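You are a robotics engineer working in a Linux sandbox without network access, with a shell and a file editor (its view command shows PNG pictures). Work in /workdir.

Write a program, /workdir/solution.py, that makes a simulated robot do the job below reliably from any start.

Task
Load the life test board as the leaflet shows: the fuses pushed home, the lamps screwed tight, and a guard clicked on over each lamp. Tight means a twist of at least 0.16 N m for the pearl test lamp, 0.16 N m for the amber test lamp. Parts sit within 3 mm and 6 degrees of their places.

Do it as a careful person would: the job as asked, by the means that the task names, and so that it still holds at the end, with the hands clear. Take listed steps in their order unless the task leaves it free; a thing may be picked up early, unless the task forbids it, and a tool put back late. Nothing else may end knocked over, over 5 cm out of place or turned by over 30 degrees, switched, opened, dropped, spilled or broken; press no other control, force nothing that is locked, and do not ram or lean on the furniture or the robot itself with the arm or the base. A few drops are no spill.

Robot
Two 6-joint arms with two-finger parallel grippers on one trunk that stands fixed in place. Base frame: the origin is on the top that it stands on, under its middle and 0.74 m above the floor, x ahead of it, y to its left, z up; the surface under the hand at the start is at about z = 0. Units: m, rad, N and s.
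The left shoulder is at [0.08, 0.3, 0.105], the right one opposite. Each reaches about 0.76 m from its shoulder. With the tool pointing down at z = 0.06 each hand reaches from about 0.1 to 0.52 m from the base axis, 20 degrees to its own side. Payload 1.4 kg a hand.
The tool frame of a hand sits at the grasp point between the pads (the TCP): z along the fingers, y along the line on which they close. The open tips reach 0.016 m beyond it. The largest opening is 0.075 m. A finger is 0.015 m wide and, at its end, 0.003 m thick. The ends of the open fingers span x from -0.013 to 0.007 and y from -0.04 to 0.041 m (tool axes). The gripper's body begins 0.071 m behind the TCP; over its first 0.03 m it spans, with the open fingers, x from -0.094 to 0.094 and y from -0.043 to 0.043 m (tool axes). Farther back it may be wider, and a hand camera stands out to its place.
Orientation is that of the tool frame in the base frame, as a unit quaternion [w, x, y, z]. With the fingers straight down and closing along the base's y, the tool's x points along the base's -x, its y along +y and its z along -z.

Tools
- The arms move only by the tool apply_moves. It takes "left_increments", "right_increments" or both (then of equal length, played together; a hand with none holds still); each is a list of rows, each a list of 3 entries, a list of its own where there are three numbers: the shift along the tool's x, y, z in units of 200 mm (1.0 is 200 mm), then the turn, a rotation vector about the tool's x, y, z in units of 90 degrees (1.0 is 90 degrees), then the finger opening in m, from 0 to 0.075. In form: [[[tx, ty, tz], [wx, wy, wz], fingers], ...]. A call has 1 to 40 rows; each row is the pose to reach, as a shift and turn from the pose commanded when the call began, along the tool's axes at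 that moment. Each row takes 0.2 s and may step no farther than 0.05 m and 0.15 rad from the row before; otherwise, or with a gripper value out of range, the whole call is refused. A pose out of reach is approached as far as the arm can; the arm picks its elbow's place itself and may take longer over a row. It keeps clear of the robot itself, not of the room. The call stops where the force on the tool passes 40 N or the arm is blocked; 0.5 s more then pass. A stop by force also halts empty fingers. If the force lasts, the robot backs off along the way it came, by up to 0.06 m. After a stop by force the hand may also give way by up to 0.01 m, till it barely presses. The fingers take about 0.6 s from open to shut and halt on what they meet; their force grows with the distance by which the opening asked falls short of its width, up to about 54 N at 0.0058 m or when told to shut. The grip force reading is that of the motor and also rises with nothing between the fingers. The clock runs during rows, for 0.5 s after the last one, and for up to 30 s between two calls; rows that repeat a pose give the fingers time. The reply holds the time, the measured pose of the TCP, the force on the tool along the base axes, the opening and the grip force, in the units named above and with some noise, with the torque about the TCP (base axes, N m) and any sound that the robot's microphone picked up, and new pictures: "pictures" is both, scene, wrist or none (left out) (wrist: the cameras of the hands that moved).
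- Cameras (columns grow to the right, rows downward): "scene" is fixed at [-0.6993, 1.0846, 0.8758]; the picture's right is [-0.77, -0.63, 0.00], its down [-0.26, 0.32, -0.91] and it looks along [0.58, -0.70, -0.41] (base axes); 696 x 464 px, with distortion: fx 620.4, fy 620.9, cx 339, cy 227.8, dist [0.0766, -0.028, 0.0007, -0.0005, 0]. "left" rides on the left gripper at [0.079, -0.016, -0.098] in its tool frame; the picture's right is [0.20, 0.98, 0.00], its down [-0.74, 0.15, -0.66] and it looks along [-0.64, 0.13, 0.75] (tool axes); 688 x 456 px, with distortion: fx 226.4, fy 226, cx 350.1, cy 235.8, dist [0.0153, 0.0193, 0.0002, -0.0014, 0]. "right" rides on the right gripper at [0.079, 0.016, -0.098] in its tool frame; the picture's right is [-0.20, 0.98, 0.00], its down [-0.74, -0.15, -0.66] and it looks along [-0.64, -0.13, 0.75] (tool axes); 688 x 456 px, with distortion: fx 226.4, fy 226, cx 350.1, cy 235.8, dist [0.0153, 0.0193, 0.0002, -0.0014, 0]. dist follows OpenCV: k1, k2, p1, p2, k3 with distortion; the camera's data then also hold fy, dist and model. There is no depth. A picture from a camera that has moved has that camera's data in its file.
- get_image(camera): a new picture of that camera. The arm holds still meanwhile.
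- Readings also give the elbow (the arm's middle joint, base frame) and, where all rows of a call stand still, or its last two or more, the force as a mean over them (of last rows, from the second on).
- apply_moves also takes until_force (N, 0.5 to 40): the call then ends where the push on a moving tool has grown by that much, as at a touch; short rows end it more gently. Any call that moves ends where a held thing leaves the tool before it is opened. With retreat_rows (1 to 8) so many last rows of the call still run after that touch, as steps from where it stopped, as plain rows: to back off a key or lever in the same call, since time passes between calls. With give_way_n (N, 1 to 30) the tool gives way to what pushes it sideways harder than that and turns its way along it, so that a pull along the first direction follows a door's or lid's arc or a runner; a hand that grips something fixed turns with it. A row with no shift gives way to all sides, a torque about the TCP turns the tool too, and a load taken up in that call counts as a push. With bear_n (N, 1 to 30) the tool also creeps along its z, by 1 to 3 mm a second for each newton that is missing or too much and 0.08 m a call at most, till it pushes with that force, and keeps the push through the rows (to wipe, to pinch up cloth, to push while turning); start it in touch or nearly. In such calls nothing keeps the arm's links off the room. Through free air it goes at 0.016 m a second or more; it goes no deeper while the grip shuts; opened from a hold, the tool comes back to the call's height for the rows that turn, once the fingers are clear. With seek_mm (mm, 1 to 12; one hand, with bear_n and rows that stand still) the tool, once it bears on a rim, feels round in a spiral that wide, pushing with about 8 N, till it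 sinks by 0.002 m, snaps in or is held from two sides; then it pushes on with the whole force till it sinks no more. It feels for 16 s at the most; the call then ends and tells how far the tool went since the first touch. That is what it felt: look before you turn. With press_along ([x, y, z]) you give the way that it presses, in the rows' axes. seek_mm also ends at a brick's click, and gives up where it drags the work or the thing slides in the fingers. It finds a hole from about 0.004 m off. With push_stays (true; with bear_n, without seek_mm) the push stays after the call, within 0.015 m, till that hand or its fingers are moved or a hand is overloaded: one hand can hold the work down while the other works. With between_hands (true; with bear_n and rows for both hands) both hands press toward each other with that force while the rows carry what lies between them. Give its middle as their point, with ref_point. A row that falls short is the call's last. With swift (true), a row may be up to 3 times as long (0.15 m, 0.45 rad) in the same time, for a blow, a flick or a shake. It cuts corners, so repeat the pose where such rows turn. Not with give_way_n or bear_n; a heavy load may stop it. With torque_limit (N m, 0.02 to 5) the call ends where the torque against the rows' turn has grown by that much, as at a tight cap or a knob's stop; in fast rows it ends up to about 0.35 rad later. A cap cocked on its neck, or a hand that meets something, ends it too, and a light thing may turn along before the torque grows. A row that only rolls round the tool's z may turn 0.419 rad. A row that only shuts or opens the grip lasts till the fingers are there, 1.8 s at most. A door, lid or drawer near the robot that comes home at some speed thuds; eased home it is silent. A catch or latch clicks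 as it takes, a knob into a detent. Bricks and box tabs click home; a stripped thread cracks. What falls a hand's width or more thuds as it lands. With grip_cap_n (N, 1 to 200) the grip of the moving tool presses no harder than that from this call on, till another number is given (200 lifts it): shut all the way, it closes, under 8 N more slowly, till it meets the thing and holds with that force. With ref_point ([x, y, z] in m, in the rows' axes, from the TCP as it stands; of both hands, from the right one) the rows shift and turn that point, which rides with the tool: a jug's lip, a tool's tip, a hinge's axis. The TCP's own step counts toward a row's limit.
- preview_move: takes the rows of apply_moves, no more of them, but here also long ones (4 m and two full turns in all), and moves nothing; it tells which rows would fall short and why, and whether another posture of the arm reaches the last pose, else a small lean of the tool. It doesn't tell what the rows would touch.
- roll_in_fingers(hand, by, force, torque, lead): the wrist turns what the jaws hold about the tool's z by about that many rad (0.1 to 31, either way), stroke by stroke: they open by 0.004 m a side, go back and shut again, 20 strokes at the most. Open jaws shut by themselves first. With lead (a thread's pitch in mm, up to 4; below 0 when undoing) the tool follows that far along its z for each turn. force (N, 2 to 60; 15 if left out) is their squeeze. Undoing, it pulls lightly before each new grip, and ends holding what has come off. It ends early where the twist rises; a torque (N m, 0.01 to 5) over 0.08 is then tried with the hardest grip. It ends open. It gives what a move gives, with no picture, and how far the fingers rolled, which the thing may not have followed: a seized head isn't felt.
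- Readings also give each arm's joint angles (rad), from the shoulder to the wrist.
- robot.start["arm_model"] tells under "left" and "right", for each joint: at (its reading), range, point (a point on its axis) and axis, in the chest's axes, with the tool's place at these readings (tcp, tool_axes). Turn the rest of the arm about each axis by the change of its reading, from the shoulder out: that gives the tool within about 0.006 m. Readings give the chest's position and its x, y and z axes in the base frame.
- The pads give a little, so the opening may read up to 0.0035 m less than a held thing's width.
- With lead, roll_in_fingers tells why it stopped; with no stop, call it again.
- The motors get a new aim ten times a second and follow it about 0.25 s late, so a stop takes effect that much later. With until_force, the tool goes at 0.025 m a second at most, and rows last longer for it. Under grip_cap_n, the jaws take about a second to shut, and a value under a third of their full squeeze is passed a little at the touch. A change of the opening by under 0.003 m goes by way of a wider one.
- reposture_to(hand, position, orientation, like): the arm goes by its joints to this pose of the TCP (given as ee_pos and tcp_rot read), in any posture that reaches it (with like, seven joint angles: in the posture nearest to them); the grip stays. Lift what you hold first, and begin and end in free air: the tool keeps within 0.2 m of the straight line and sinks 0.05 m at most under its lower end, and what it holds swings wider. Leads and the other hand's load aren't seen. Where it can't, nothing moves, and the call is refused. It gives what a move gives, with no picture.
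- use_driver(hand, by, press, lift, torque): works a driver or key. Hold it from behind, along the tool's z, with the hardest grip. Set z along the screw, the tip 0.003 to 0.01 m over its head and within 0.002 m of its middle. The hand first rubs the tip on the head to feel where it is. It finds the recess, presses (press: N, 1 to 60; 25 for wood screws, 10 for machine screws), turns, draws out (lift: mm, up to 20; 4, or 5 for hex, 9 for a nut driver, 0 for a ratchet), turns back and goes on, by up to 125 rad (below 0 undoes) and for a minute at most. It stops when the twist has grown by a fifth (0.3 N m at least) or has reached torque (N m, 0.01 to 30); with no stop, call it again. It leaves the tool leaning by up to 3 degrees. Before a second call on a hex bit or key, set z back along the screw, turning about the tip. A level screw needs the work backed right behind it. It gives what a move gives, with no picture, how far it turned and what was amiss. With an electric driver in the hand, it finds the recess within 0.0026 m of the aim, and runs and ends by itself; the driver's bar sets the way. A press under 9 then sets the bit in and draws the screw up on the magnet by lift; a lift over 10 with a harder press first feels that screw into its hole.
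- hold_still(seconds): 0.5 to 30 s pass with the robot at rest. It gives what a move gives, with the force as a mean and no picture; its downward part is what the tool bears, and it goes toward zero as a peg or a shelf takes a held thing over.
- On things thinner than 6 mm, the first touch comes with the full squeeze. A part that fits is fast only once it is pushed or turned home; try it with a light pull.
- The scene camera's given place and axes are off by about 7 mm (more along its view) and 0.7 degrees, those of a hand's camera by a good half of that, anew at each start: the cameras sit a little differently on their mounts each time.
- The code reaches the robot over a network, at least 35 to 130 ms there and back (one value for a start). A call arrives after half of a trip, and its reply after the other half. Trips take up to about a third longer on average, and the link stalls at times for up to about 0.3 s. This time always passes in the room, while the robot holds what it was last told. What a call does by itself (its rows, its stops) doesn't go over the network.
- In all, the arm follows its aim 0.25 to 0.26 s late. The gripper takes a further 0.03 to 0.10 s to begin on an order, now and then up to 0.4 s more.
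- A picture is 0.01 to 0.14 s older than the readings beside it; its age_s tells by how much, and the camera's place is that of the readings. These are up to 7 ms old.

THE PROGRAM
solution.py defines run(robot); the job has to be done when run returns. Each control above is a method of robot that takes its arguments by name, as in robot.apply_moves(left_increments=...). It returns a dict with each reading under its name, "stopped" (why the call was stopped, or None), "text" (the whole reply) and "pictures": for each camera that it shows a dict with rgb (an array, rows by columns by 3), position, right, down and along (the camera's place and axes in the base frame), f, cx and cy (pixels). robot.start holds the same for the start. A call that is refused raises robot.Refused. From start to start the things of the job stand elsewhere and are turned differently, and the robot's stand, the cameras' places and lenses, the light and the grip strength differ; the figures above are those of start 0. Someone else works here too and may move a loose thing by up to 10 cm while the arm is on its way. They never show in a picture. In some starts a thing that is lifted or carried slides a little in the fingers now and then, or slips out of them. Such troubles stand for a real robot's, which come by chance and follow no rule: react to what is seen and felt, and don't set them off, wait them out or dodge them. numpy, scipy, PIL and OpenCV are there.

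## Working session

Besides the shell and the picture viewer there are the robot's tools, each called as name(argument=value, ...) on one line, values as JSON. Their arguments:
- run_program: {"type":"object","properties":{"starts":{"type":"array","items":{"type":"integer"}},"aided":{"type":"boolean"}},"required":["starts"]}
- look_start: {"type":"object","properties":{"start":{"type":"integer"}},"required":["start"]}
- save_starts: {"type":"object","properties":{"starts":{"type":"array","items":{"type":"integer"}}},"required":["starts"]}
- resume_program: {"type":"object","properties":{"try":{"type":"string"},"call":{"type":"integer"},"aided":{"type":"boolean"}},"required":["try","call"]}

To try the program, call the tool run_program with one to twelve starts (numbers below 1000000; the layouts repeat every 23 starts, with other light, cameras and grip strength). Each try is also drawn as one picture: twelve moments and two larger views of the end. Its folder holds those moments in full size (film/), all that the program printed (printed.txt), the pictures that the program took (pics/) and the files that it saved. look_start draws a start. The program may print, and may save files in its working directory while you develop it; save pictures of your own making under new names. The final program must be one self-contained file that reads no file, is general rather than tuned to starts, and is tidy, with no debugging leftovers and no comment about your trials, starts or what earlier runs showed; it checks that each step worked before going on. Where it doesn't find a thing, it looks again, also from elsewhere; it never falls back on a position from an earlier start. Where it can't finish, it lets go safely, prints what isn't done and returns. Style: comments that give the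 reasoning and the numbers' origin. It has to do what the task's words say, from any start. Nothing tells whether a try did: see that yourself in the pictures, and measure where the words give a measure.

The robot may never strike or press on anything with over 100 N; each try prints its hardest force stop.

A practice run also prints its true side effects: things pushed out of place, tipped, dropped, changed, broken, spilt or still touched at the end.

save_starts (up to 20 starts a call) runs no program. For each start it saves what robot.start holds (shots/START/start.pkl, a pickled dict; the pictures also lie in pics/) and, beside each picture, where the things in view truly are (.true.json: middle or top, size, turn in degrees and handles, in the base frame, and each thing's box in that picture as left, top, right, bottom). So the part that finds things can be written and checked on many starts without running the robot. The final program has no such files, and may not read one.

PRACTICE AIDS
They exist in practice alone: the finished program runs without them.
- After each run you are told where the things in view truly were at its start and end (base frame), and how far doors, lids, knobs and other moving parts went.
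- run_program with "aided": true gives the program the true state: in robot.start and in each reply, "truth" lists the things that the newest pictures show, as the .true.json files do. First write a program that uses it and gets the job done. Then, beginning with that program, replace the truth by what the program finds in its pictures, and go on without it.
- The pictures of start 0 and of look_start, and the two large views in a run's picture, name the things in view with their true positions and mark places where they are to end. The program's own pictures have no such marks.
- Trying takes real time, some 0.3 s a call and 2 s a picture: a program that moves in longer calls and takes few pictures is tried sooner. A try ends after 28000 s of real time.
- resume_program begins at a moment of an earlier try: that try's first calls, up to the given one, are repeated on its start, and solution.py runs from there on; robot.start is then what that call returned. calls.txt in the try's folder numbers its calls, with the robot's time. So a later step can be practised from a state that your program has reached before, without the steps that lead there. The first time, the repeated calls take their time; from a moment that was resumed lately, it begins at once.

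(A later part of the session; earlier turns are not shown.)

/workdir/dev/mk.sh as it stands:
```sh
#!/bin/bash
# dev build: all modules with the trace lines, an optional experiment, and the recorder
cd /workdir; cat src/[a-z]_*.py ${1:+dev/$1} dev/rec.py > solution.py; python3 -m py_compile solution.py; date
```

View /workdir/tmp/m.png

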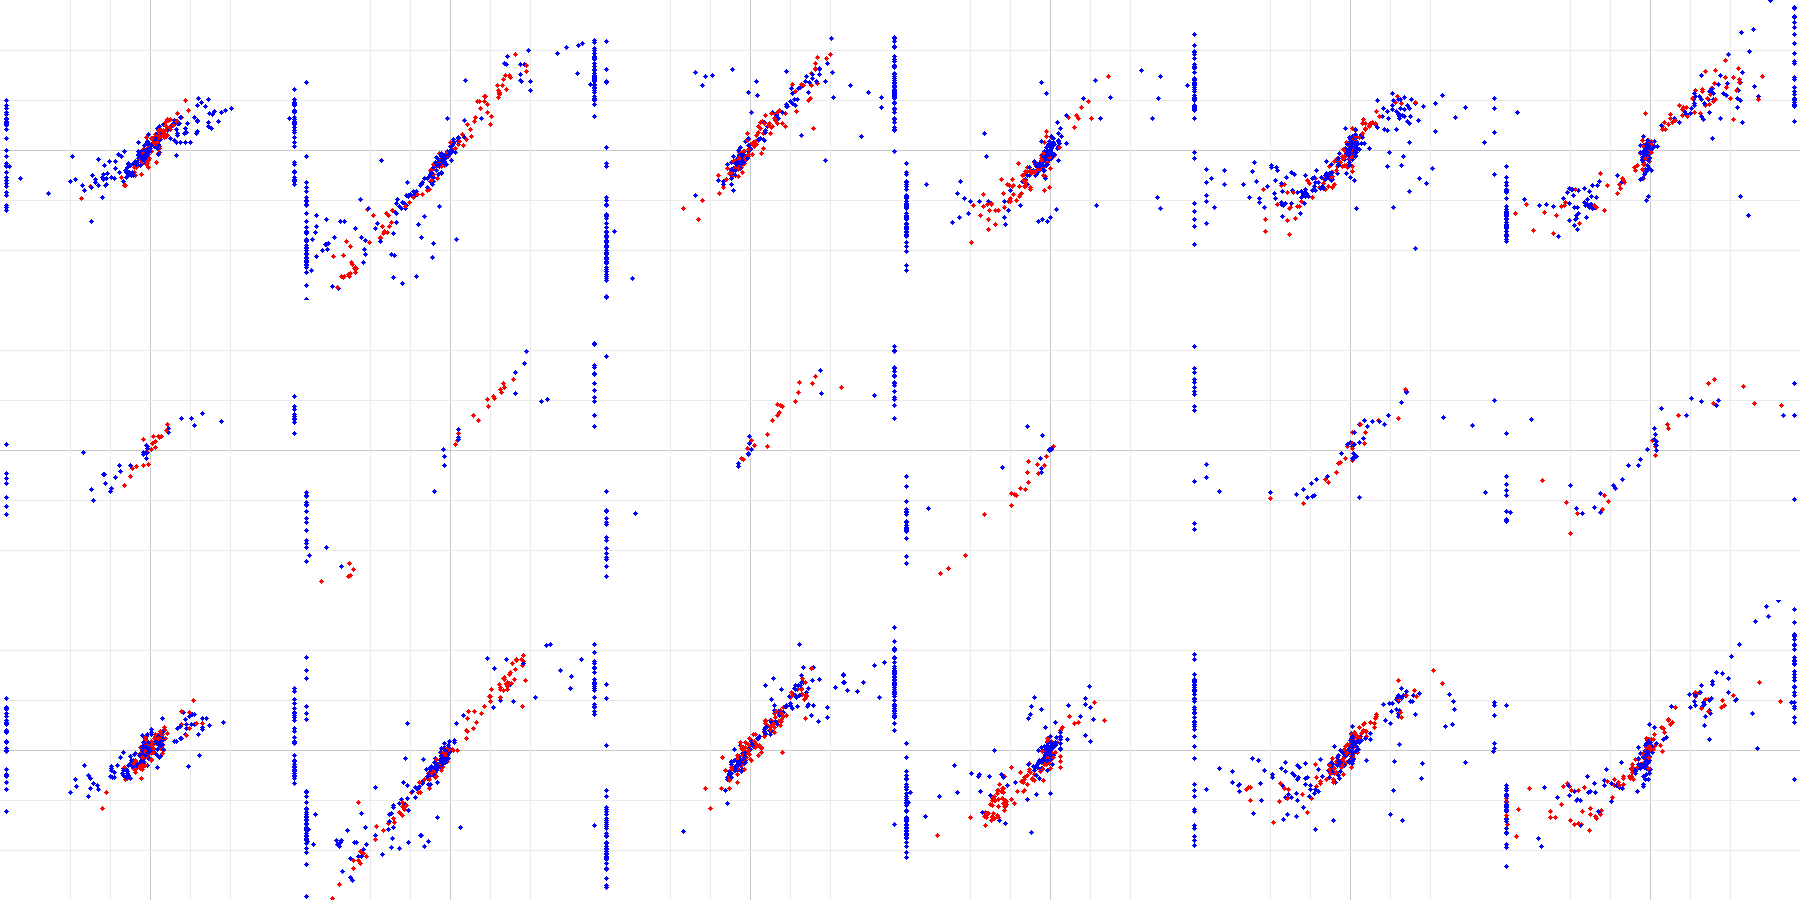

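```bash
cd /workdir; wc -l src/*.py dev/*.py dev/mk.sh; cat src/a_geom.py src/b_cam.py
```

```text
   112 src/a_geom.py
   219 src/b_cam.py
    85 src/c_board.py
   248 src/d_parts.py
   381 src/e_arm.py
   123 src/f_plan.py
   269 src/g_bench.py
    96 src/h_job.py
   192 src/i_run.py
    57 dev/ba_board.py
    79 dev/ba_fing.py
    43 dev/ba_lamp.py
    72 dev/ba_parts.py
    33 dev/cam0.py
    52 dev/dbg.py
    13 dev/e1.py
    12 dev/e2.py
    17 dev/e3.py
    33 dev/fit0.py
    48 dev/kin0.py
    15 dev/layouts.py
    33 dev/lib0.py
    33 dev/rec.py
    12 dev/show.py
    17 dev/t1.py
    45 dev/t2.py
    10 dev/t3.py
    25 dev/t_close.py
    46 dev/t_plan.py
    34 dev/t_survey.py
    37 dev/x1.py
    55 dev/x2.py
     6 dev/x3.py
    45 dev/x_common.py
     3 dev/mk.sh
  2600 total
import cv2
import numpy as np
from scipy.ndimage import gaussian_filter1d
from scipy.optimize import linear_sum_assignment
from scipy.sparse.csgraph import dijkstra
from scipy.spatial.transform import Rotation

# ---------------------------------------------------------------- geometry
# A pose is a 4 x 4 matrix. Lengths are in m and angles in rad.

DEG = np.pi / 180
UP = np.array([0.0, 0.0, 1.0])
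HANDS = ("left", "right")


def rot(vector):
    return cv2.Rodrigues(np.asarray(vector, float))[0]


def rotvec(matrix):
    return Rotation.from_matrix(matrix[:3, :3]).as_rotvec()


def pose(rotation=None, position=None):
    T = np.eye(4)
    if rotation is not None:
        T[:3, :3] = rotation[:3, :3]
    if position is not None:
        T[:3, 3] = position
    return T


def shift(x, y, z):
    """A shift as a pose; arrays give a stack of poses."""
    position = np.stack(np.broadcast_arrays(x, y, z), -1)
    T = np.tile(np.eye(4), position.shape[:-1] + (1, 1))
    T[..., :3, 3] = position
    return T


def turn(axis, angle):
    """A turn about the axis "x", "y" or "z" as a pose; an array gives a stack of poses."""
    i, j = {"x": (1, 2), "y": (2, 0), "z": (0, 1)}[axis]
    T = np.tile(np.eye(4), np.shape(angle) + (1, 1))
    T[..., i, i] = T[..., j, j] = np.cos(angle)
    T[..., j, i] = np.sin(angle)
    T[..., i, j] = -T[..., j, i]
    return T


def about(point, T):
    """The motion T with its turn taken about a point."""
    return shift(*point) @ T @ shift(*-np.asarray(point))


def twist(x):
    """Pose from three shifts and a rotation vector."""
    return pose(rot(x[3:6]), x[:3])


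def inv(T):
    return pose(T[:3, :3].T, -T[:3, :3].T @ T[:3, 3])


def apply(T, points):
    """Points moved by a pose, or by each of a stack of poses."""
    points = np.asarray(points, float)
    position = T[..., None, :3, 3] if points.ndim > 1 else T[..., :3, 3]
    return points @ np.swapaxes(T[..., :3, :3], -1, -2) + position


def norm(v):
    return np.linalg.norm(v, axis=-1)


def unit(v):
    return v / (np.linalg.norm(v, axis=-1, keepdims=True) + 1e-12)


def wrap(angle):
    return (angle + np.pi) % (2 * np.pi) - np.pi


def yaw_of(T):
    """Turn about the vertical, read from the y axis: it is level in parts and tool alike."""
    return np.arctan2(-T[0, 1], T[1, 1])


def tilt_of(T):
    return np.arccos(np.clip(T[2, 2], -1, 1))


def nearest_rotation(matrix):
    u, _, vt = np.linalg.svd(matrix)
    return u @ vt


def difference(A, B):
    """Shift and rotation vector that lead from pose B to pose A, in their common frame."""
    return np.r_[A[:3, 3] - B[:3, 3], rotvec(A[:3, :3] @ B[:3, :3].T)]


def moved(T, d):
    """The inverse of difference."""
    return pose(rot(d[3:]) @ T[:3, :3], T[:3, 3] + d[:3])


def jacobian(function, x, step=1e-6):
    y = function(x)
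    return y, np.stack([(function(x + step * e) - y) / step for e in np.eye(len(x))], -1)


# ---------------------------------------------------------------- pictures
# Things are measured by laying the edges of a model over a picture. An edge point is a row of
# twelve numbers: its place, its tangent, the direction that leads out across it, and the mix of
# R, G and B that falls in that direction.

BRIGHT = np.array([0.33, 0.34, 0.33])
DARK = -BRIGHT
REDDISH = np.array([1.0, -1.0, 0.0])
BLUISH = np.array([0.0, -1.0, 1.0])
ANY_STEP = np.zeros(3)     # for shiny metal, which may be lighter or darker than its background


class Picture:
    def __init__(self, data):
        self.rgb = np.asarray(data["rgb"], np.float32)
        self.height, self.width = self.rgb.shape[:2]
        self.focal = np.array([data["f"], data.get("fy", data["f"])], float)
        self.centre = np.array([data["cx"], data["cy"]], float)
        self.dist = np.array(data.get("dist", np.zeros(5)), float)
        axes = np.c_[data["right"], data["down"], data["along"]]
        self.read = pose(nearest_rotation(axes), data["position"])   # by the motors
        self.pose = self.read                                        # best estimate
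        self.hidden = np.zeros((self.height, self.width), np.uint8)  # covered by the gripper

    def pixels(self, points):
        """Pixels of points given in the camera's frame."""
        z = np.maximum(points[..., 2], 1e-3)
        x, y = points[..., 0] / z, points[..., 1] / z
        x, y = np.clip(x, -9, 9), np.clip(y, -9, 9)
        r2 = np.minimum(x * x + y * y, 6)    # the lens formula holds only near the picture
        k1, k2, p1, p2, k3 = self.dist
        gain = 1 + r2 * (k1 + r2 * (k2 + r2 * k3))
        u = x * gain + 2 * p1 * x * y + p2 * (r2 + 2 * x * x)
        v = y * gain + p1 * (r2 + 2 * y * y) + 2 * p2 * x * y
        return np.stack([u, v], -1) * self.focal + self.centre

    def project(self, points):
        return self.pixels(apply(inv(self.pose), points))

    def on_level(self, pixels, z):
        """Where the rays through these pixels meet the level z."""
        K = np.array([[self.focal[0], 0, self.centre[0]], [0, self.focal[1], self.centre[1]], [0, 0, 1]])
        pixels = np.asarray(pixels, float).reshape(-1, 1, 2)
        flat = cv2.undistortPointsIter(pixels, K, self.dist, None, None, (3, 30, 1e-6))[:, 0]
        rays = np.c_[flat, np.ones(len(flat))] @ self.pose[:3, :3].T
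        return self.pose[:3, 3] + rays * ((z - self.pose[2, 3]) / np.minimum(rays[:, 2], -1e-3))[:, None]

    def free(self, pixels, hidden=None):
        """Which pixels are in the picture and not covered."""
        hidden = self.hidden if hidden is None else hidden
        u, v = pixels[..., 0], pixels[..., 1]
        inside = (u > 3) & (u < self.width - 4) & (v > 3) & (v < self.height - 4)
        rows = np.clip(v + 0.5, 0, self.height - 1).astype(int)
        columns = np.clip(u + 0.5, 0, self.width - 1).astype(int)
        return inside & (hidden[rows, columns] == 0)

    def sample(self, pixels, image=None):
        image = self.rgb if image is None else image
        grid = np.asarray(pixels, np.float32)
        if grid.ndim == 2:
            return self.sample(grid[None], image)[0]
        return cv2.remap(image, grid[..., 0], grid[..., 1], cv2.INTER_LINEAR,
                         borderMode=cv2.BORDER_REPLICATE)

    def cover(self, mask, points, margin=3):
        """Mark the outline of a convex body (points in the camera's frame) in a mask."""
        points = points[points[:, 2] > 0.01]
        if len(points) > 2:
            hull = cv2.convexHull(np.round(self.pixels(points)).astype(np.int32))
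            cv2.fillConvexPoly(mask, hull, 1)
            if margin:
                cv2.polylines(mask, [hull], True, 1, 2 * margin)


def is_colour(rgb, name):
    """Colour classes by ratios, wide enough for shade and for the cameras' colour casts."""
    red, green, blue = np.moveaxis(rgb, -1, 0)
    if name == "red":
        return (red > 1.8 * green + 10) & (blue > 0.6 * green)
    if name == "blue":
        return (blue > 1.2 * green + 8) & (blue > 1.4 * red + 8)
    if name == "amber":
        return (red > 1.12 * green + 5) & (green > 1.45 * blue + 5)
    if name == "pearl":
        return (rgb.min(-1) > 0.68 * rgb.max(-1)) & (green > 125)
    if name == "green":
        return (green > 1.3 * red + 15) & (green > blue)
    return (rgb.max(-1) < 110) & (np.abs(green - red) < 30)     # black


def top_view(picture, z, cell):
    """The picture laid on the level z of the bench within reach: places, colours, which are seen."""
    x, y = np.meshgrid(np.arange(0.0, 0.62, cell), np.arange(-0.8, 0.85, cell), indexing="ij")
    places = np.stack([x, y, np.full_like(x, z)], -1)
    local = apply(inv(picture.pose), places)
    pixels = picture.pixels(local)
    return places, picture.sample(pixels), picture.free(pixels) & (local[..., 2] > 0.02)


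def peaks(score, count, radius, least):
    """The highest cells of a map that reach a least value, at least radius cells apart."""
    score, found = score.copy(), []
    for _ in range(count):
        i, j = np.unravel_index(score.argmax(), score.shape)
        if score[i, j] < least:
            break
        found.append((float(score[i, j]), i, j))
        cv2.circle(score, (int(j), int(i)), radius, -1e9, -1)
    return found


def line_edge(a, b, outward, colour, count, trim=0.12):
    a, b = np.asarray(a, float), np.asarray(b, float)
    t = np.linspace(trim, 1 - trim, count)[:, None]
    return np.c_[a + t * (b - a), np.tile(np.r_[unit(b - a), outward, colour], (count, 1))]


def arc_edge(centre, radius, colour, count, middle=0.0, half=np.pi):
    """Points of a level circle within half of the bearing middle."""
    a = middle + half * (2 * (np.arange(count) + 0.5) / count - 1)
    out = np.c_[np.cos(a), np.sin(a), 0 * a]
    return np.c_[np.asarray(centre) + radius * out, np.cross(UP, out), out, np.tile(colour, (count, 1))]


def crease_edge(eye, points, tangent, a, b, colour):
    """A crease between faces with the normals a and b is an outline where just one faces the eye."""
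    edges = np.hstack(np.broadcast_arrays(points, tangent, a + b, colour))
    return edges[(((eye - points) * a).sum(1) > 0) != (((eye - points) * b).sum(1) > 0)]


def rim_edge(eye, radius, z, up, out, colour, count):
    """Outline at the upper or lower (up: 1, -1), outer or inner (out: 1, -1) rim of a tube."""
    arc = arc_edge(z * UP, radius, colour, count)
    return crease_edge(eye, arc[:, :3], arc[:, 3:6], up * UP, out * arc[:, 6:9], colour)


def cone_edge(eye, low, high, colour, count):
    """Outline on both flanks of a cone about the z axis between two (radius, z)."""
    radius, z = np.tile(np.linspace(low, high, 2 * count + 1)[1::2].T, 2)
    slope = (high[0] - low[0]) / (high[1] - low[1])
    cosine = (radius - slope * (z - eye[2])) / (norm(eye[:2]) + 1e-9)
    a = np.arctan2(eye[1], eye[0]) + np.repeat([1, -1], count) * np.arccos(np.clip(cosine, -1, 1))
    out = np.c_[np.cos(a), np.sin(a), 0 * a]
    points, normal = radius[:, None] * out + z[:, None] * UP, unit(out - slope * UP)
    edges = np.hstack(np.broadcast_arrays(points, unit(np.cross(normal, points - eye)), normal, colour))
    return edges[np.abs(cosine) < 0.95]


def ball_edge(eye, centre, radius, colour, count):
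    towards, sine = unit(eye - centre), min(radius / norm(eye - centre), 0.99)
    u, a = unit(np.cross(towards, [0.01, 0.02, 1])), np.arange(count)[:, None] * 2 * np.pi / count
    normal = sine * towards + np.sqrt(1 - sine ** 2) * (u * np.cos(a) + np.cross(towards, u) * np.sin(a))
    return np.hstack(np.broadcast_arrays(centre + radius * normal, unit(np.cross(normal, towards)), normal, colour))


def find_edges(picture, edges, T, reach, hidden):
    """Search across each model edge (T: model to camera) for the step in colour that it makes.

    Gives which points are in view, which of them were found, where, and the edges' normals.
    """
    points = apply(T, edges[:, :3])
    at = picture.pixels(points)
    along = unit(picture.pixels(points + 1e-4 * edges[:, 3:6] @ T[:3, :3].T) - at)
    out = picture.pixels(points + 1e-4 * edges[:, 6:9] @ T[:3, :3].T) - at
    normal = np.c_[along[:, 1], -along[:, 0]]
    normal *= np.sign((normal * out).sum(1))[:, None]
    steps = np.arange(-reach - 2, reach + 2.01, 0.5)
    line = at[:, None] + steps[None, :, None] * normal[:, None]
    profile = sum(picture.sample(line + k * along[:, None]) for k in (-0.8, 0, 0.8)) / 3
    slope, colour = -2 * gaussian_filter1d(profile, 1.4, axis=1, order=1), edges[:, None, 9:12]
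    fall = np.where(colour.any(2), (slope * colour).sum(2), np.abs(slope).mean(2))
    inner = fall[:, 1:-1]
    peak = (inner >= fall[:, :-2]) & (inner > fall[:, 2:]) & (np.abs(steps[1:-1]) <= reach)
    # Steps under 3 grey levels a pixel are grain; of the others, near and strong ones win.
    score = np.sqrt(np.where(peak & (inner > 3), inner, 0)) * np.exp(-0.5 * (steps[1:-1] / reach) ** 2)
    i, j = np.arange(len(edges)), score.argmax(1) + 1
    a, b, c = fall[i, j - 1], fall[i, j], fall[i, j + 1]
    offset = steps[j] + np.clip(0.25 * (a - c) / np.minimum(a - 2 * b + c, -1e-6), -0.5, 0.5)
    visible = (points[:, 2] > 0.02) & picture.free(at, hidden)
    return visible, visible & (score.max(1) > 0), at + offset[:, None] * normal, normal


class Fit:
    """Fits the parameters x of a model's pose, place(x) in the camera's frame, to a picture.

    edges_of(eye) gives the model's edges as seen from that point of its own frame. spread is
    how far x is expected to lie from zero: standard deviations or a covariance matrix.
    """

    def __init__(self, picture, edges_of, place, spread, reaches=(8, 5, 3, 2), start=None, hidden=None):
        spread = np.asarray(spread, float)
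        prior = np.diag(spread ** -2.0) if spread.ndim == 1 else np.linalg.inv(spread)
        x = np.zeros(len(spread)) if start is None else np.array(start, float)
        information = prior
        for reach in reaches:
            edges = edges_of(inv(place(x))[:3, 3])
            _, found, at, normal = find_edges(picture, edges, place(x), reach, hidden)
            points, at, normal = edges[found, :3], at[found], normal[found]
            if len(points) < 4:
                break
            miss, J = jacobian(lambda v: ((picture.pixels(apply(place(v), points)) - at) * normal).sum(1), x)
            step = np.zeros(len(x))
            for width in np.array([1.0, 0.6, 0.4, 0.3, 0.25]) * reach:
                # Blur and glare move an edge by some 0.7 px; strays count less and less.
                weight = 1 / (1 + ((miss + J @ step) / width) ** 2) ** 2 / 0.7 ** 2
                information = J.T @ (J * weight[:, None]) + prior
                step = -np.linalg.solve(information, J.T @ (weight * miss) + prior @ x)
            x = x + step
        self.x, self.pose, self.covariance = x, place(x), np.linalg.inv(information)
        self.information = information - prior
        self.edges = edges_of(inv(self.pose)[:3, 3])
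        self.visible, found, at, normal = find_edges(picture, self.edges, self.pose, 2, hidden)
        miss = ((picture.pixels(apply(self.pose, self.edges[:, :3])) - at) * normal).sum(1)
        self.matched = found & (np.abs(miss) < 0.9)
        self.count = int(self.matched.sum())
        self.share = self.count / max(int(self.visible.sum()), 1)
        self.score = self.count * self.share - 0.5 * x @ prior @ x
```

```bash
cd /workdir; cat src/c_board.py src/d_parts.py
```

```text
# ---------------------------------------------------------------- the board
# Its frame lies on the bench under its middle, x from the fuse bases to the lamp holders and
# y towards station 1. The sizes are measured in hand camera pictures taken from many sides.

BOARD_HALF = (0.065, 0.210)
BOARD_TOP = 0.022
STATION_Y = (0.16, 0.08, 0.0, -0.08, -0.16)
BASE_X, BASE_HALF, BASE_TOP = -0.036, 0.018, BOARD_TOP + 0.014     # fuse bases
PIN_Y, HOLE_RADIUS = 0.0095, 0.0026
HOLDER_X, HOLDER_RADIUS, HOLDER_TOP = 0.024, 0.0192, BOARD_TOP + 0.0273   # lamp holders
BORE_RADIUS, BORE_TOP = 0.0142, BOARD_TOP + 0.024
FLANGE_RADIUS, FLANGE_TOP = 0.0257, BOARD_TOP + 0.005


def board_edges(eye, fused=(), lamped=(), guarded=()):
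    """The board's edges, without those that the parts at the named stations cover."""
    edges = []
    w, l = BOARD_HALF
    for s in (1, -1):
        for a, b, out, count in (([s * w, -l], [s * w, l], [s, 0, 0], 40),
                                 ([-w, s * l], [w, s * l], [0, s, 0], 14)):
            # The brown top meets either the green mat or the board's own shaded side.
            facing = np.dot(eye[:2] - a, out[:2])
            if facing < 0 or facing > 0.04:
                colour = REDDISH if facing < 0 else np.array([0.9, -0.3, 0.0])
                edges.append(line_edge(a + [BOARD_TOP], b + [BOARD_TOP], out, colour, count, 0.03))
    for station, y in enumerate(STATION_Y):
        top = np.array([BASE_X, y, BASE_TOP])
        for out in np.array([[1, 0, 0], [-1, 0, 0], [0, 1, 0], [0, -1, 0]]):
            middle, side = top + BASE_HALF * out, BASE_HALF * np.array([-out[1], out[0], 0])
            edges.append(line_edge(middle - side, middle + side, out, BRIGHT, 6))
        if station not in fused:
            edges += [arc_edge(top + [0, s * PIN_Y, 0], HOLE_RADIUS, DARK, 8) for s in (1, -1)]
        away = np.arctan2(y - eye[1], HOLDER_X - eye[0])
        if station not in guarded:
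            edges.append(arc_edge([HOLDER_X, y, HOLDER_TOP], HOLDER_RADIUS, BRIGHT, 24))
            edges.append(arc_edge([HOLDER_X, y, FLANGE_TOP], FLANGE_RADIUS, BRIGHT, 12, away + np.pi, 1.7))
        if station not in lamped:
            edges.append(arc_edge([HOLDER_X, y, BORE_TOP], BORE_RADIUS, [0, 0, -1], 12, away, 1.5))
    return np.vstack(edges)


def board_guesses(picture, cell=0.004):
    """Likely board poses: a brown slab on green with two rows of pale spots."""
    places, rgb, seen = top_view(picture, BOARD_TOP + 0.006, cell)
    red, green, blue = np.moveaxis(rgb, -1, 0)
    mat = seen & is_colour(rgb, "green")
    brown = seen & (red > 1.10 * green + 3) & (red < 2.1 * green) & (blue > 0.55 * green)
    pale = seen & ~mat & ~brown & (green > 120)
    u, v = np.meshgrid(*[np.arange(-n, n + 1) * cell for n in (40, 64)], indexing="ij")
    guesses = []
    for yaw in np.arange(-24, 25, 4) * DEG:
        x, y = u * np.cos(yaw) + v * np.sin(yaw), v * np.cos(yaw) - u * np.sin(yaw)
        beyond = np.maximum(np.abs(x) - BOARD_HALF[0], np.abs(y) - BOARD_HALF[1])
        aside = np.abs(y[..., None] - STATION_Y).min(-1)
        base = (aside < BASE_HALF) & (np.abs(x - BASE_X) < BASE_HALF)
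        holder = np.hypot(aside, x - HOLDER_X) < FLANGE_RADIUS
        slab, border = (beyond < 0) * 1.0, ((beyond > 0) & (beyond < 0.02)) * 1.0
        bare = slab * ~(base | holder)
        kernels = ((brown, bare - 1.5 * base - holder - border), (mat, 0.5 * border - slab),
                   (pale, base + 0.5 * holder - 0.5 * bare))
        score = sum(cv2.filter2D(kind.astype(np.float32), -1, kernel, borderType=cv2.BORDER_CONSTANT)
                    for kind, kernel in kernels)
        guesses += [(value, places[i, j], yaw) for value, i, j in peaks(score, 3, 10, 250)]
    kept = []
    for _, place, yaw in sorted(guesses, key=lambda g: -g[0]):
        if all(norm(place[:2] - T[:2, 3]) > 0.04 for T in kept):
            kept.append(shift(place[0], place[1], 0) @ turn("z", yaw))
    return kept[:3]


def find_board(picture):
    """Best fit of the board in a picture whose pose is known only roughly, or None."""
    fits = []
    for guess in board_guesses(picture):
        centre = inv(picture.pose) @ guess
        # The hand may lean by some degrees from its reading, so several leans are tried.
        for lean in ((0, 0), (4, 0), (-4, 0), (0, 4), (0, -4)):
            fits.append(Fit(picture, board_edges, lambda x: centre @ twist(x), [0.02] * 3 + [0.1] * 3,
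                            (12, 10, 8, 6, 4, 3, 2), start=np.r_[0, 0, 0, np.array(lean) * DEG, 0]))
            if fits[-1].share > 0.85:
                break
    return max(fits, key=lambda f: f.score, default=None)


# ---------------------------------------------------------------- the parts
# A part's frame lies at its foot, with z up its axis. Sizes are fitted to close-up pictures.
# For keeping clear, a body is a few solids: boxes (pose, half sizes) rounded off by a radius.

DOWN = turn("y", np.pi)    # fingers straight down, closing along y, the camera on the robot's side


def solid(T, z_low, z_high, half_x=0.0, half_y=0.0, radius=0.0):
    return T @ shift(0, 0, (z_low + z_high) / 2), np.array([half_x, half_y, (z_high - z_low) / 2]), radius


class Part:
    """Each kind of part states:

    name, and COLOURS at stations 1 to 5 as the leaflet shows them;
    REST_Z, the height of its foot where it is laid out, and FREE_RISE, the lift that frees it there;
    RANGE, how far it may stand from the middle of its fellows, even after being moved by 0.1 m;
    SEAT, its foot's x and z on the board, and SEAT_RISE, the lift that frees it there;
    GRIP_Z, the height at which it is held, and NIP, the tool's x and z of that point;
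    YAWS and TILTS of the tool about that point, and BALLS (z, radius) that enclose it in the hand.
    """

    YAWS = np.arange(-180, 180, 15) * DEG
    ROUND = True       # so that it may stand turned any way
    SQUEEZE = 40       # N

    def __init__(self, colour, T):
        self.colour, self.pose = colour, T
        self.rise = self.FREE_RISE
        self.station = None      # the station that it stands on
        self.done = False
        self.waiting = False     # set down on the way to its station
        self.mishaps = 0
        self.quality = 0.0       # of the sighting that gave its pose
        self.evidence = 0.0      # of all sightings

    def __str__(self):
        return f"{self.colour} {self.name}"

    @property
    def grip_point(self):
        return apply(self.pose, self.GRIP_Z * UP)

    def grasp(self, yaw, tilt):
        """The tool's pose in the part's frame."""
        return shift(0, 0, self.GRIP_Z) @ turn("z", yaw) @ turn("y", -tilt) @ DOWN @ shift(-self.NIP[0], 0, -self.NIP[1])

    def fit(self, picture, T, spread, reaches, hidden=None):
        """Fit the part as it stands near the pose T."""
        local = inv(picture.pose) @ T
        return Fit(picture, lambda eye: self.edges(eye, False), lambda x: local @ about(self.GRIP_Z * UP, twist(x)),
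                   spread, reaches, hidden=hidden)

    def upright(self, T):
        """The pose of a standing part that has its grip point where T has it."""
        return shift(*apply(T, self.GRIP_Z * UP) - self.GRIP_Z * UP) @ turn("z", 0 if self.ROUND else yaw_of(T))

    def cover(self, picture, mask, T):
        """Mark in a mask what the part hides at the pose T."""
        local = inv(picture.pose) @ T
        picture.cover(mask, apply(local, self.edges(inv(local)[:3, 3], True)[:, :3]), 2)

    def is_shown(self, picture, fit):
        """Whether a fit is this part: most of its outline is there, and its colour within."""
        edges = fit.edges[fit.visible]
        if fit.count < self.FEWEST_POINTS or fit.share < 0.55:
            return False
        within = picture.pixels(apply(fit.pose, self.within(edges)))
        return is_colour(picture.sample(within), self.colour).mean() > 0.4

    def is_gone(self, picture):
        """Whether a picture shows the part's place well, and next to none of its colour there."""
        local = inv(picture.pose) @ self.pose
        points = apply(local, self.within(self.edges(inv(local)[:3, 3], False)))
        within = picture.pixels(points)
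        if norm(local[:3, 3]) > 0.35 or points[:, 2].min() < 0.02 or picture.free(within).mean() < 0.5:
            return False
        return is_colour(picture.sample(within[picture.free(within)]), self.colour).mean() < 0.1

    def within(self, edges):
        """Points well inside the outline."""
        return (edges[:, :3] + self.GRIP_Z * UP) / 2

    def rack(self):
        """Solids for the piece of its rack around the part."""
        return []


class Fuse(Part):
    name, COLOURS = "fuse", ("red", "blue", "red", "red", "blue")
    REST_Z, FREE_RISE, RANGE = 0.005, 0.020, 0.22
    SEAT, SEAT_RISE = (BASE_X, BASE_TOP - 0.012), 0.015      # its pins are 12 mm long
    GRIP_Z, NIP = 0.027, (-0.002, 0.007)
    YAWS, TILTS = np.array([0, 90, -90, 180]) * DEG, np.array([0, 10, 20, -10]) * DEG
    BALLS = ((0.009, 0.011), (0.024, 0.017))
    FEWEST_POINTS, ROUND = 16, False
    CATCH, PUSH = 0.008, 18

    def width(self, grasp):
        return 0.030 if abs(grasp[1, 1]) > 0.7 else 0.014

    def opening(self, grasp):
        """Lengthwise, the fingers have to go down the 18 mm gaps between the fuses."""
        return 0.041 if abs(grasp[1, 1]) > 0.7 else 0.032

    def solids(self):
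        return [solid(self.pose, 0, 0.036, 0.007, 0.015)]

    def rack(self):
        return [solid(self.pose, 0, 0.009, 0.015, 0.024)]

    def edges(self, eye, bare):
        colour = REDDISH if self.colour == "red" else BLUISH
        centre, half, axes = 0.0248 * UP, np.array([0.0065, 0.0144, 0.0117]), np.eye(3)
        edges = []
        for i, count in enumerate((4, 7, 6)):
            for s, t in ((1, 1), (1, -1), (-1, 1), (-1, -1)):
                a, b = s * axes[i - 1], t * axes[i - 2]
                points = centre + (a + b + np.linspace(-0.7, 0.7, count)[:, None] * axes[i]) * half
                edges.append(crease_edge(eye, points, axes[i], a, b, colour))
        return np.vstack(edges)

    @classmethod
    def guesses(cls, picture, cell=0.003):
        places, rgb, seen = top_view(picture, cls.REST_Z + 0.025, cell)
        for colour in ("red", "blue"):
            score = cv2.GaussianBlur((seen & is_colour(rgb, colour)).astype(np.float32), None, 0.009 / cell)
            for _, i, j in peaks(score, 7, 9, 0.3):
                at = shift(*places[i, j, :2], cls.REST_Z)
                yield colour, [at @ turn("z", yaw * DEG) for yaw in (0, 25, -25, 55, -55, 90)]


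class Lamp(Part):
    name, COLOURS = "lamp", ("pearl", "amber", "pearl", "pearl", "amber")
    REST_Z, FREE_RISE, RANGE = 0.005, 0.026, 0.25
    SEAT, SEAT_RISE = (HOLDER_X, HOLDER_TOP - 0.0173), 0.021    # where it meets the thread
    GRIP_Z, NIP = 0.064, (-0.002, 0.002)                        # the bulb's middle
    THREAD, LEAD = 0.009, 0.0036 / (2 * np.pi)                 # how far it screws in, and per rad
    TILTS = np.arange(0, 41, 8) * DEG
    BALLS = ((0.011, 0.014), (0.035, 0.016), (0.064, 0.0245))
    FEWEST_POINTS, SQUEEZE = 18, 25
    CATCH, PUSH = 0.004, 0

    def width(self, grasp):
        return 0.049

    def opening(self, grasp):
        return 0.068

    def solids(self):
        return [solid(self.pose, 0.012, 0.05, radius=0.015), solid(self.pose, 0.06, 0.064, radius=0.0245)]

    def rack(self):
        return [solid(self.pose, 0, 0.018, 0.05, 0.05)]

    def edges(self, eye, bare):
        """Glass and metal are lighter or darker than what lies behind them, as the light falls."""
        centre, radius = self.GRIP_Z * UP, 0.0241
        neck = ((0.0129, 0.008), (0.0129, 0.028), (0.0152, 0.038), (0.0202, 0.050))[0 if bare else 2:]
        edges = [cone_edge(eye, low, high, ANY_STEP, 4) for low, high in zip(neck, neck[1:])]
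        if bare:
            edges.append(rim_edge(eye, 0.0127, 0.0078, -1, 1, ANY_STEP, 24))
        edges = np.vstack(edges)
        behind_bulb = norm(np.cross(unit(edges[:, :3] - eye), centre - eye)) < radius
        bulb = ball_edge(eye, centre, radius, ANY_STEP, 40)
        return np.vstack([edges[~behind_bulb], bulb[bulb[:, 8] > -0.45]])

    @classmethod
    def guesses(cls, picture, cell=0.004):
        places, rgb, seen = top_view(picture, cls.REST_Z + cls.GRIP_Z, cell)
        for colour in ("pearl", "amber"):
            mask = (seen & is_colour(rgb, colour)).astype(np.float32)
            score = cv2.GaussianBlur(mask, None, 0.012 / cell) - 0.7 * cv2.GaussianBlur(mask, None, 0.035 / cell)
            for _, i, j in peaks(score, 14, 10, 0.33):
                at = shift(*places[i, j, :2], cls.REST_Z)
                away = unit(places[i, j] - picture.pose[:3, 3]) * [1, 1, 0]
                yield colour, [shift(*s * away) @ at for s in (0, 0.02, -0.02)]


class Guard(Part):
    name, COLOURS = "guard", ("black",) * 5
    REST_Z, FREE_RISE, RANGE = 0.0, 0.010, 0.40
    SEAT, SEAT_RISE = (HOLDER_X, BOARD_TOP), 0.093      # its ring has to pass the bulb's top
    GRIP_Z, NIP = 0.1055, (0.0015, 0.013)               # the fingertips hold the knob, clear of its flange
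    TILTS = np.array([0, 10, 18, 24, 30, 36, 42]) * DEG
    BALLS = ((0.016, 0.033), (0.045, 0.031), (0.072, 0.030))
    FEWEST_POINTS = 30
    CATCH, PUSH = 0.008, 10

    def __str__(self):
        return self.name

    def width(self, grasp):
        return 0.018

    def opening(self, grasp):
        return 0.044

    def solids(self):
        return [solid(self.pose, 0.01, 0.07, radius=0.030), solid(self.pose, 0.09, 0.105, radius=0.012)]

    def edges(self, eye, bare):
        """Only the black ring and knob count; the wires mirror the mat."""
        return np.vstack([rim_edge(eye, 0.0291, 0, -1, 1, DARK, 32), rim_edge(eye, 0.0291, 0.0112, 1, 1, DARK, 32),
                          rim_edge(eye, 0.0261, 0, -1, -1, DARK, 24), rim_edge(eye, 0.0261, 0.0112, 1, -1, DARK, 24),
                          rim_edge(eye, 0.0118, 0.0942, -1, 1, DARK, 20), rim_edge(eye, 0.0088, 0.1136, 1, 1, DARK, 20),
                          cone_edge(eye, (0.0291, 0), (0.0291, 0.0112), DARK, 2),
                          cone_edge(eye, (0.0088, 0.105), (0.0088, 0.1136), DARK, 3)])

    def cover(self, picture, mask, T):
        """A cage hides next to nothing."""

    def within(self, edges):
        on_ring = edges[:, 2:3] < 0.05
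        return np.where(on_ring, unit(edges[:, :3] * [1, 1, 0]) * 0.0276 + 0.0056 * UP, 0.103 * UP)

    @classmethod
    def guesses(cls, picture, cell=0.003):
        places, rgb, seen = top_view(picture, 0.006, cell)
        radius = norm(np.moveaxis(np.mgrid[-16:17, -16:17], 0, -1)) * cell
        ring, around = np.abs(radius - 0.028) < 0.004, (radius < 0.018) | (np.abs(radius - 0.043) < 0.005)
        black = (seen & is_colour(rgb, "black")).astype(np.float32)
        score = cv2.filter2D(black, -1, ring / ring.sum() - around / around.sum())
        for _, i, j in peaks(score, 10, 12, 0.2):
            yield "black", [shift(*places[i, j, :2], cls.REST_Z)]


KINDS = (Fuse, Lamp, Guard)    # in the leaflet's order


def find_parts(picture, kind):
    """The parts of a kind that a picture shows standing as they were laid out."""
    found = []
    for colour, guesses in kind.guesses(picture):
        part, fits = kind(colour, None), []
        for guess in guesses:
            fits.append(part.fit(picture, guess, [0.015, 0.015, 0.0015, 0.01, 0.01, 0.4], (9, 6, 4, 3, 2)))
            if fits[-1].share > 0.85:
                break
        fit = max(fits, key=lambda f: f.score)
        if part.is_shown(picture, fit):
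            part.pose = part.upright(picture.pose @ fit.pose)
            part.evidence = fit.share ** 2 * fit.count / len(fit.edges)
            part.quality = part.evidence / norm(fit.pose[:3, 3]) ** 2
            found.append(part)
    return found
```

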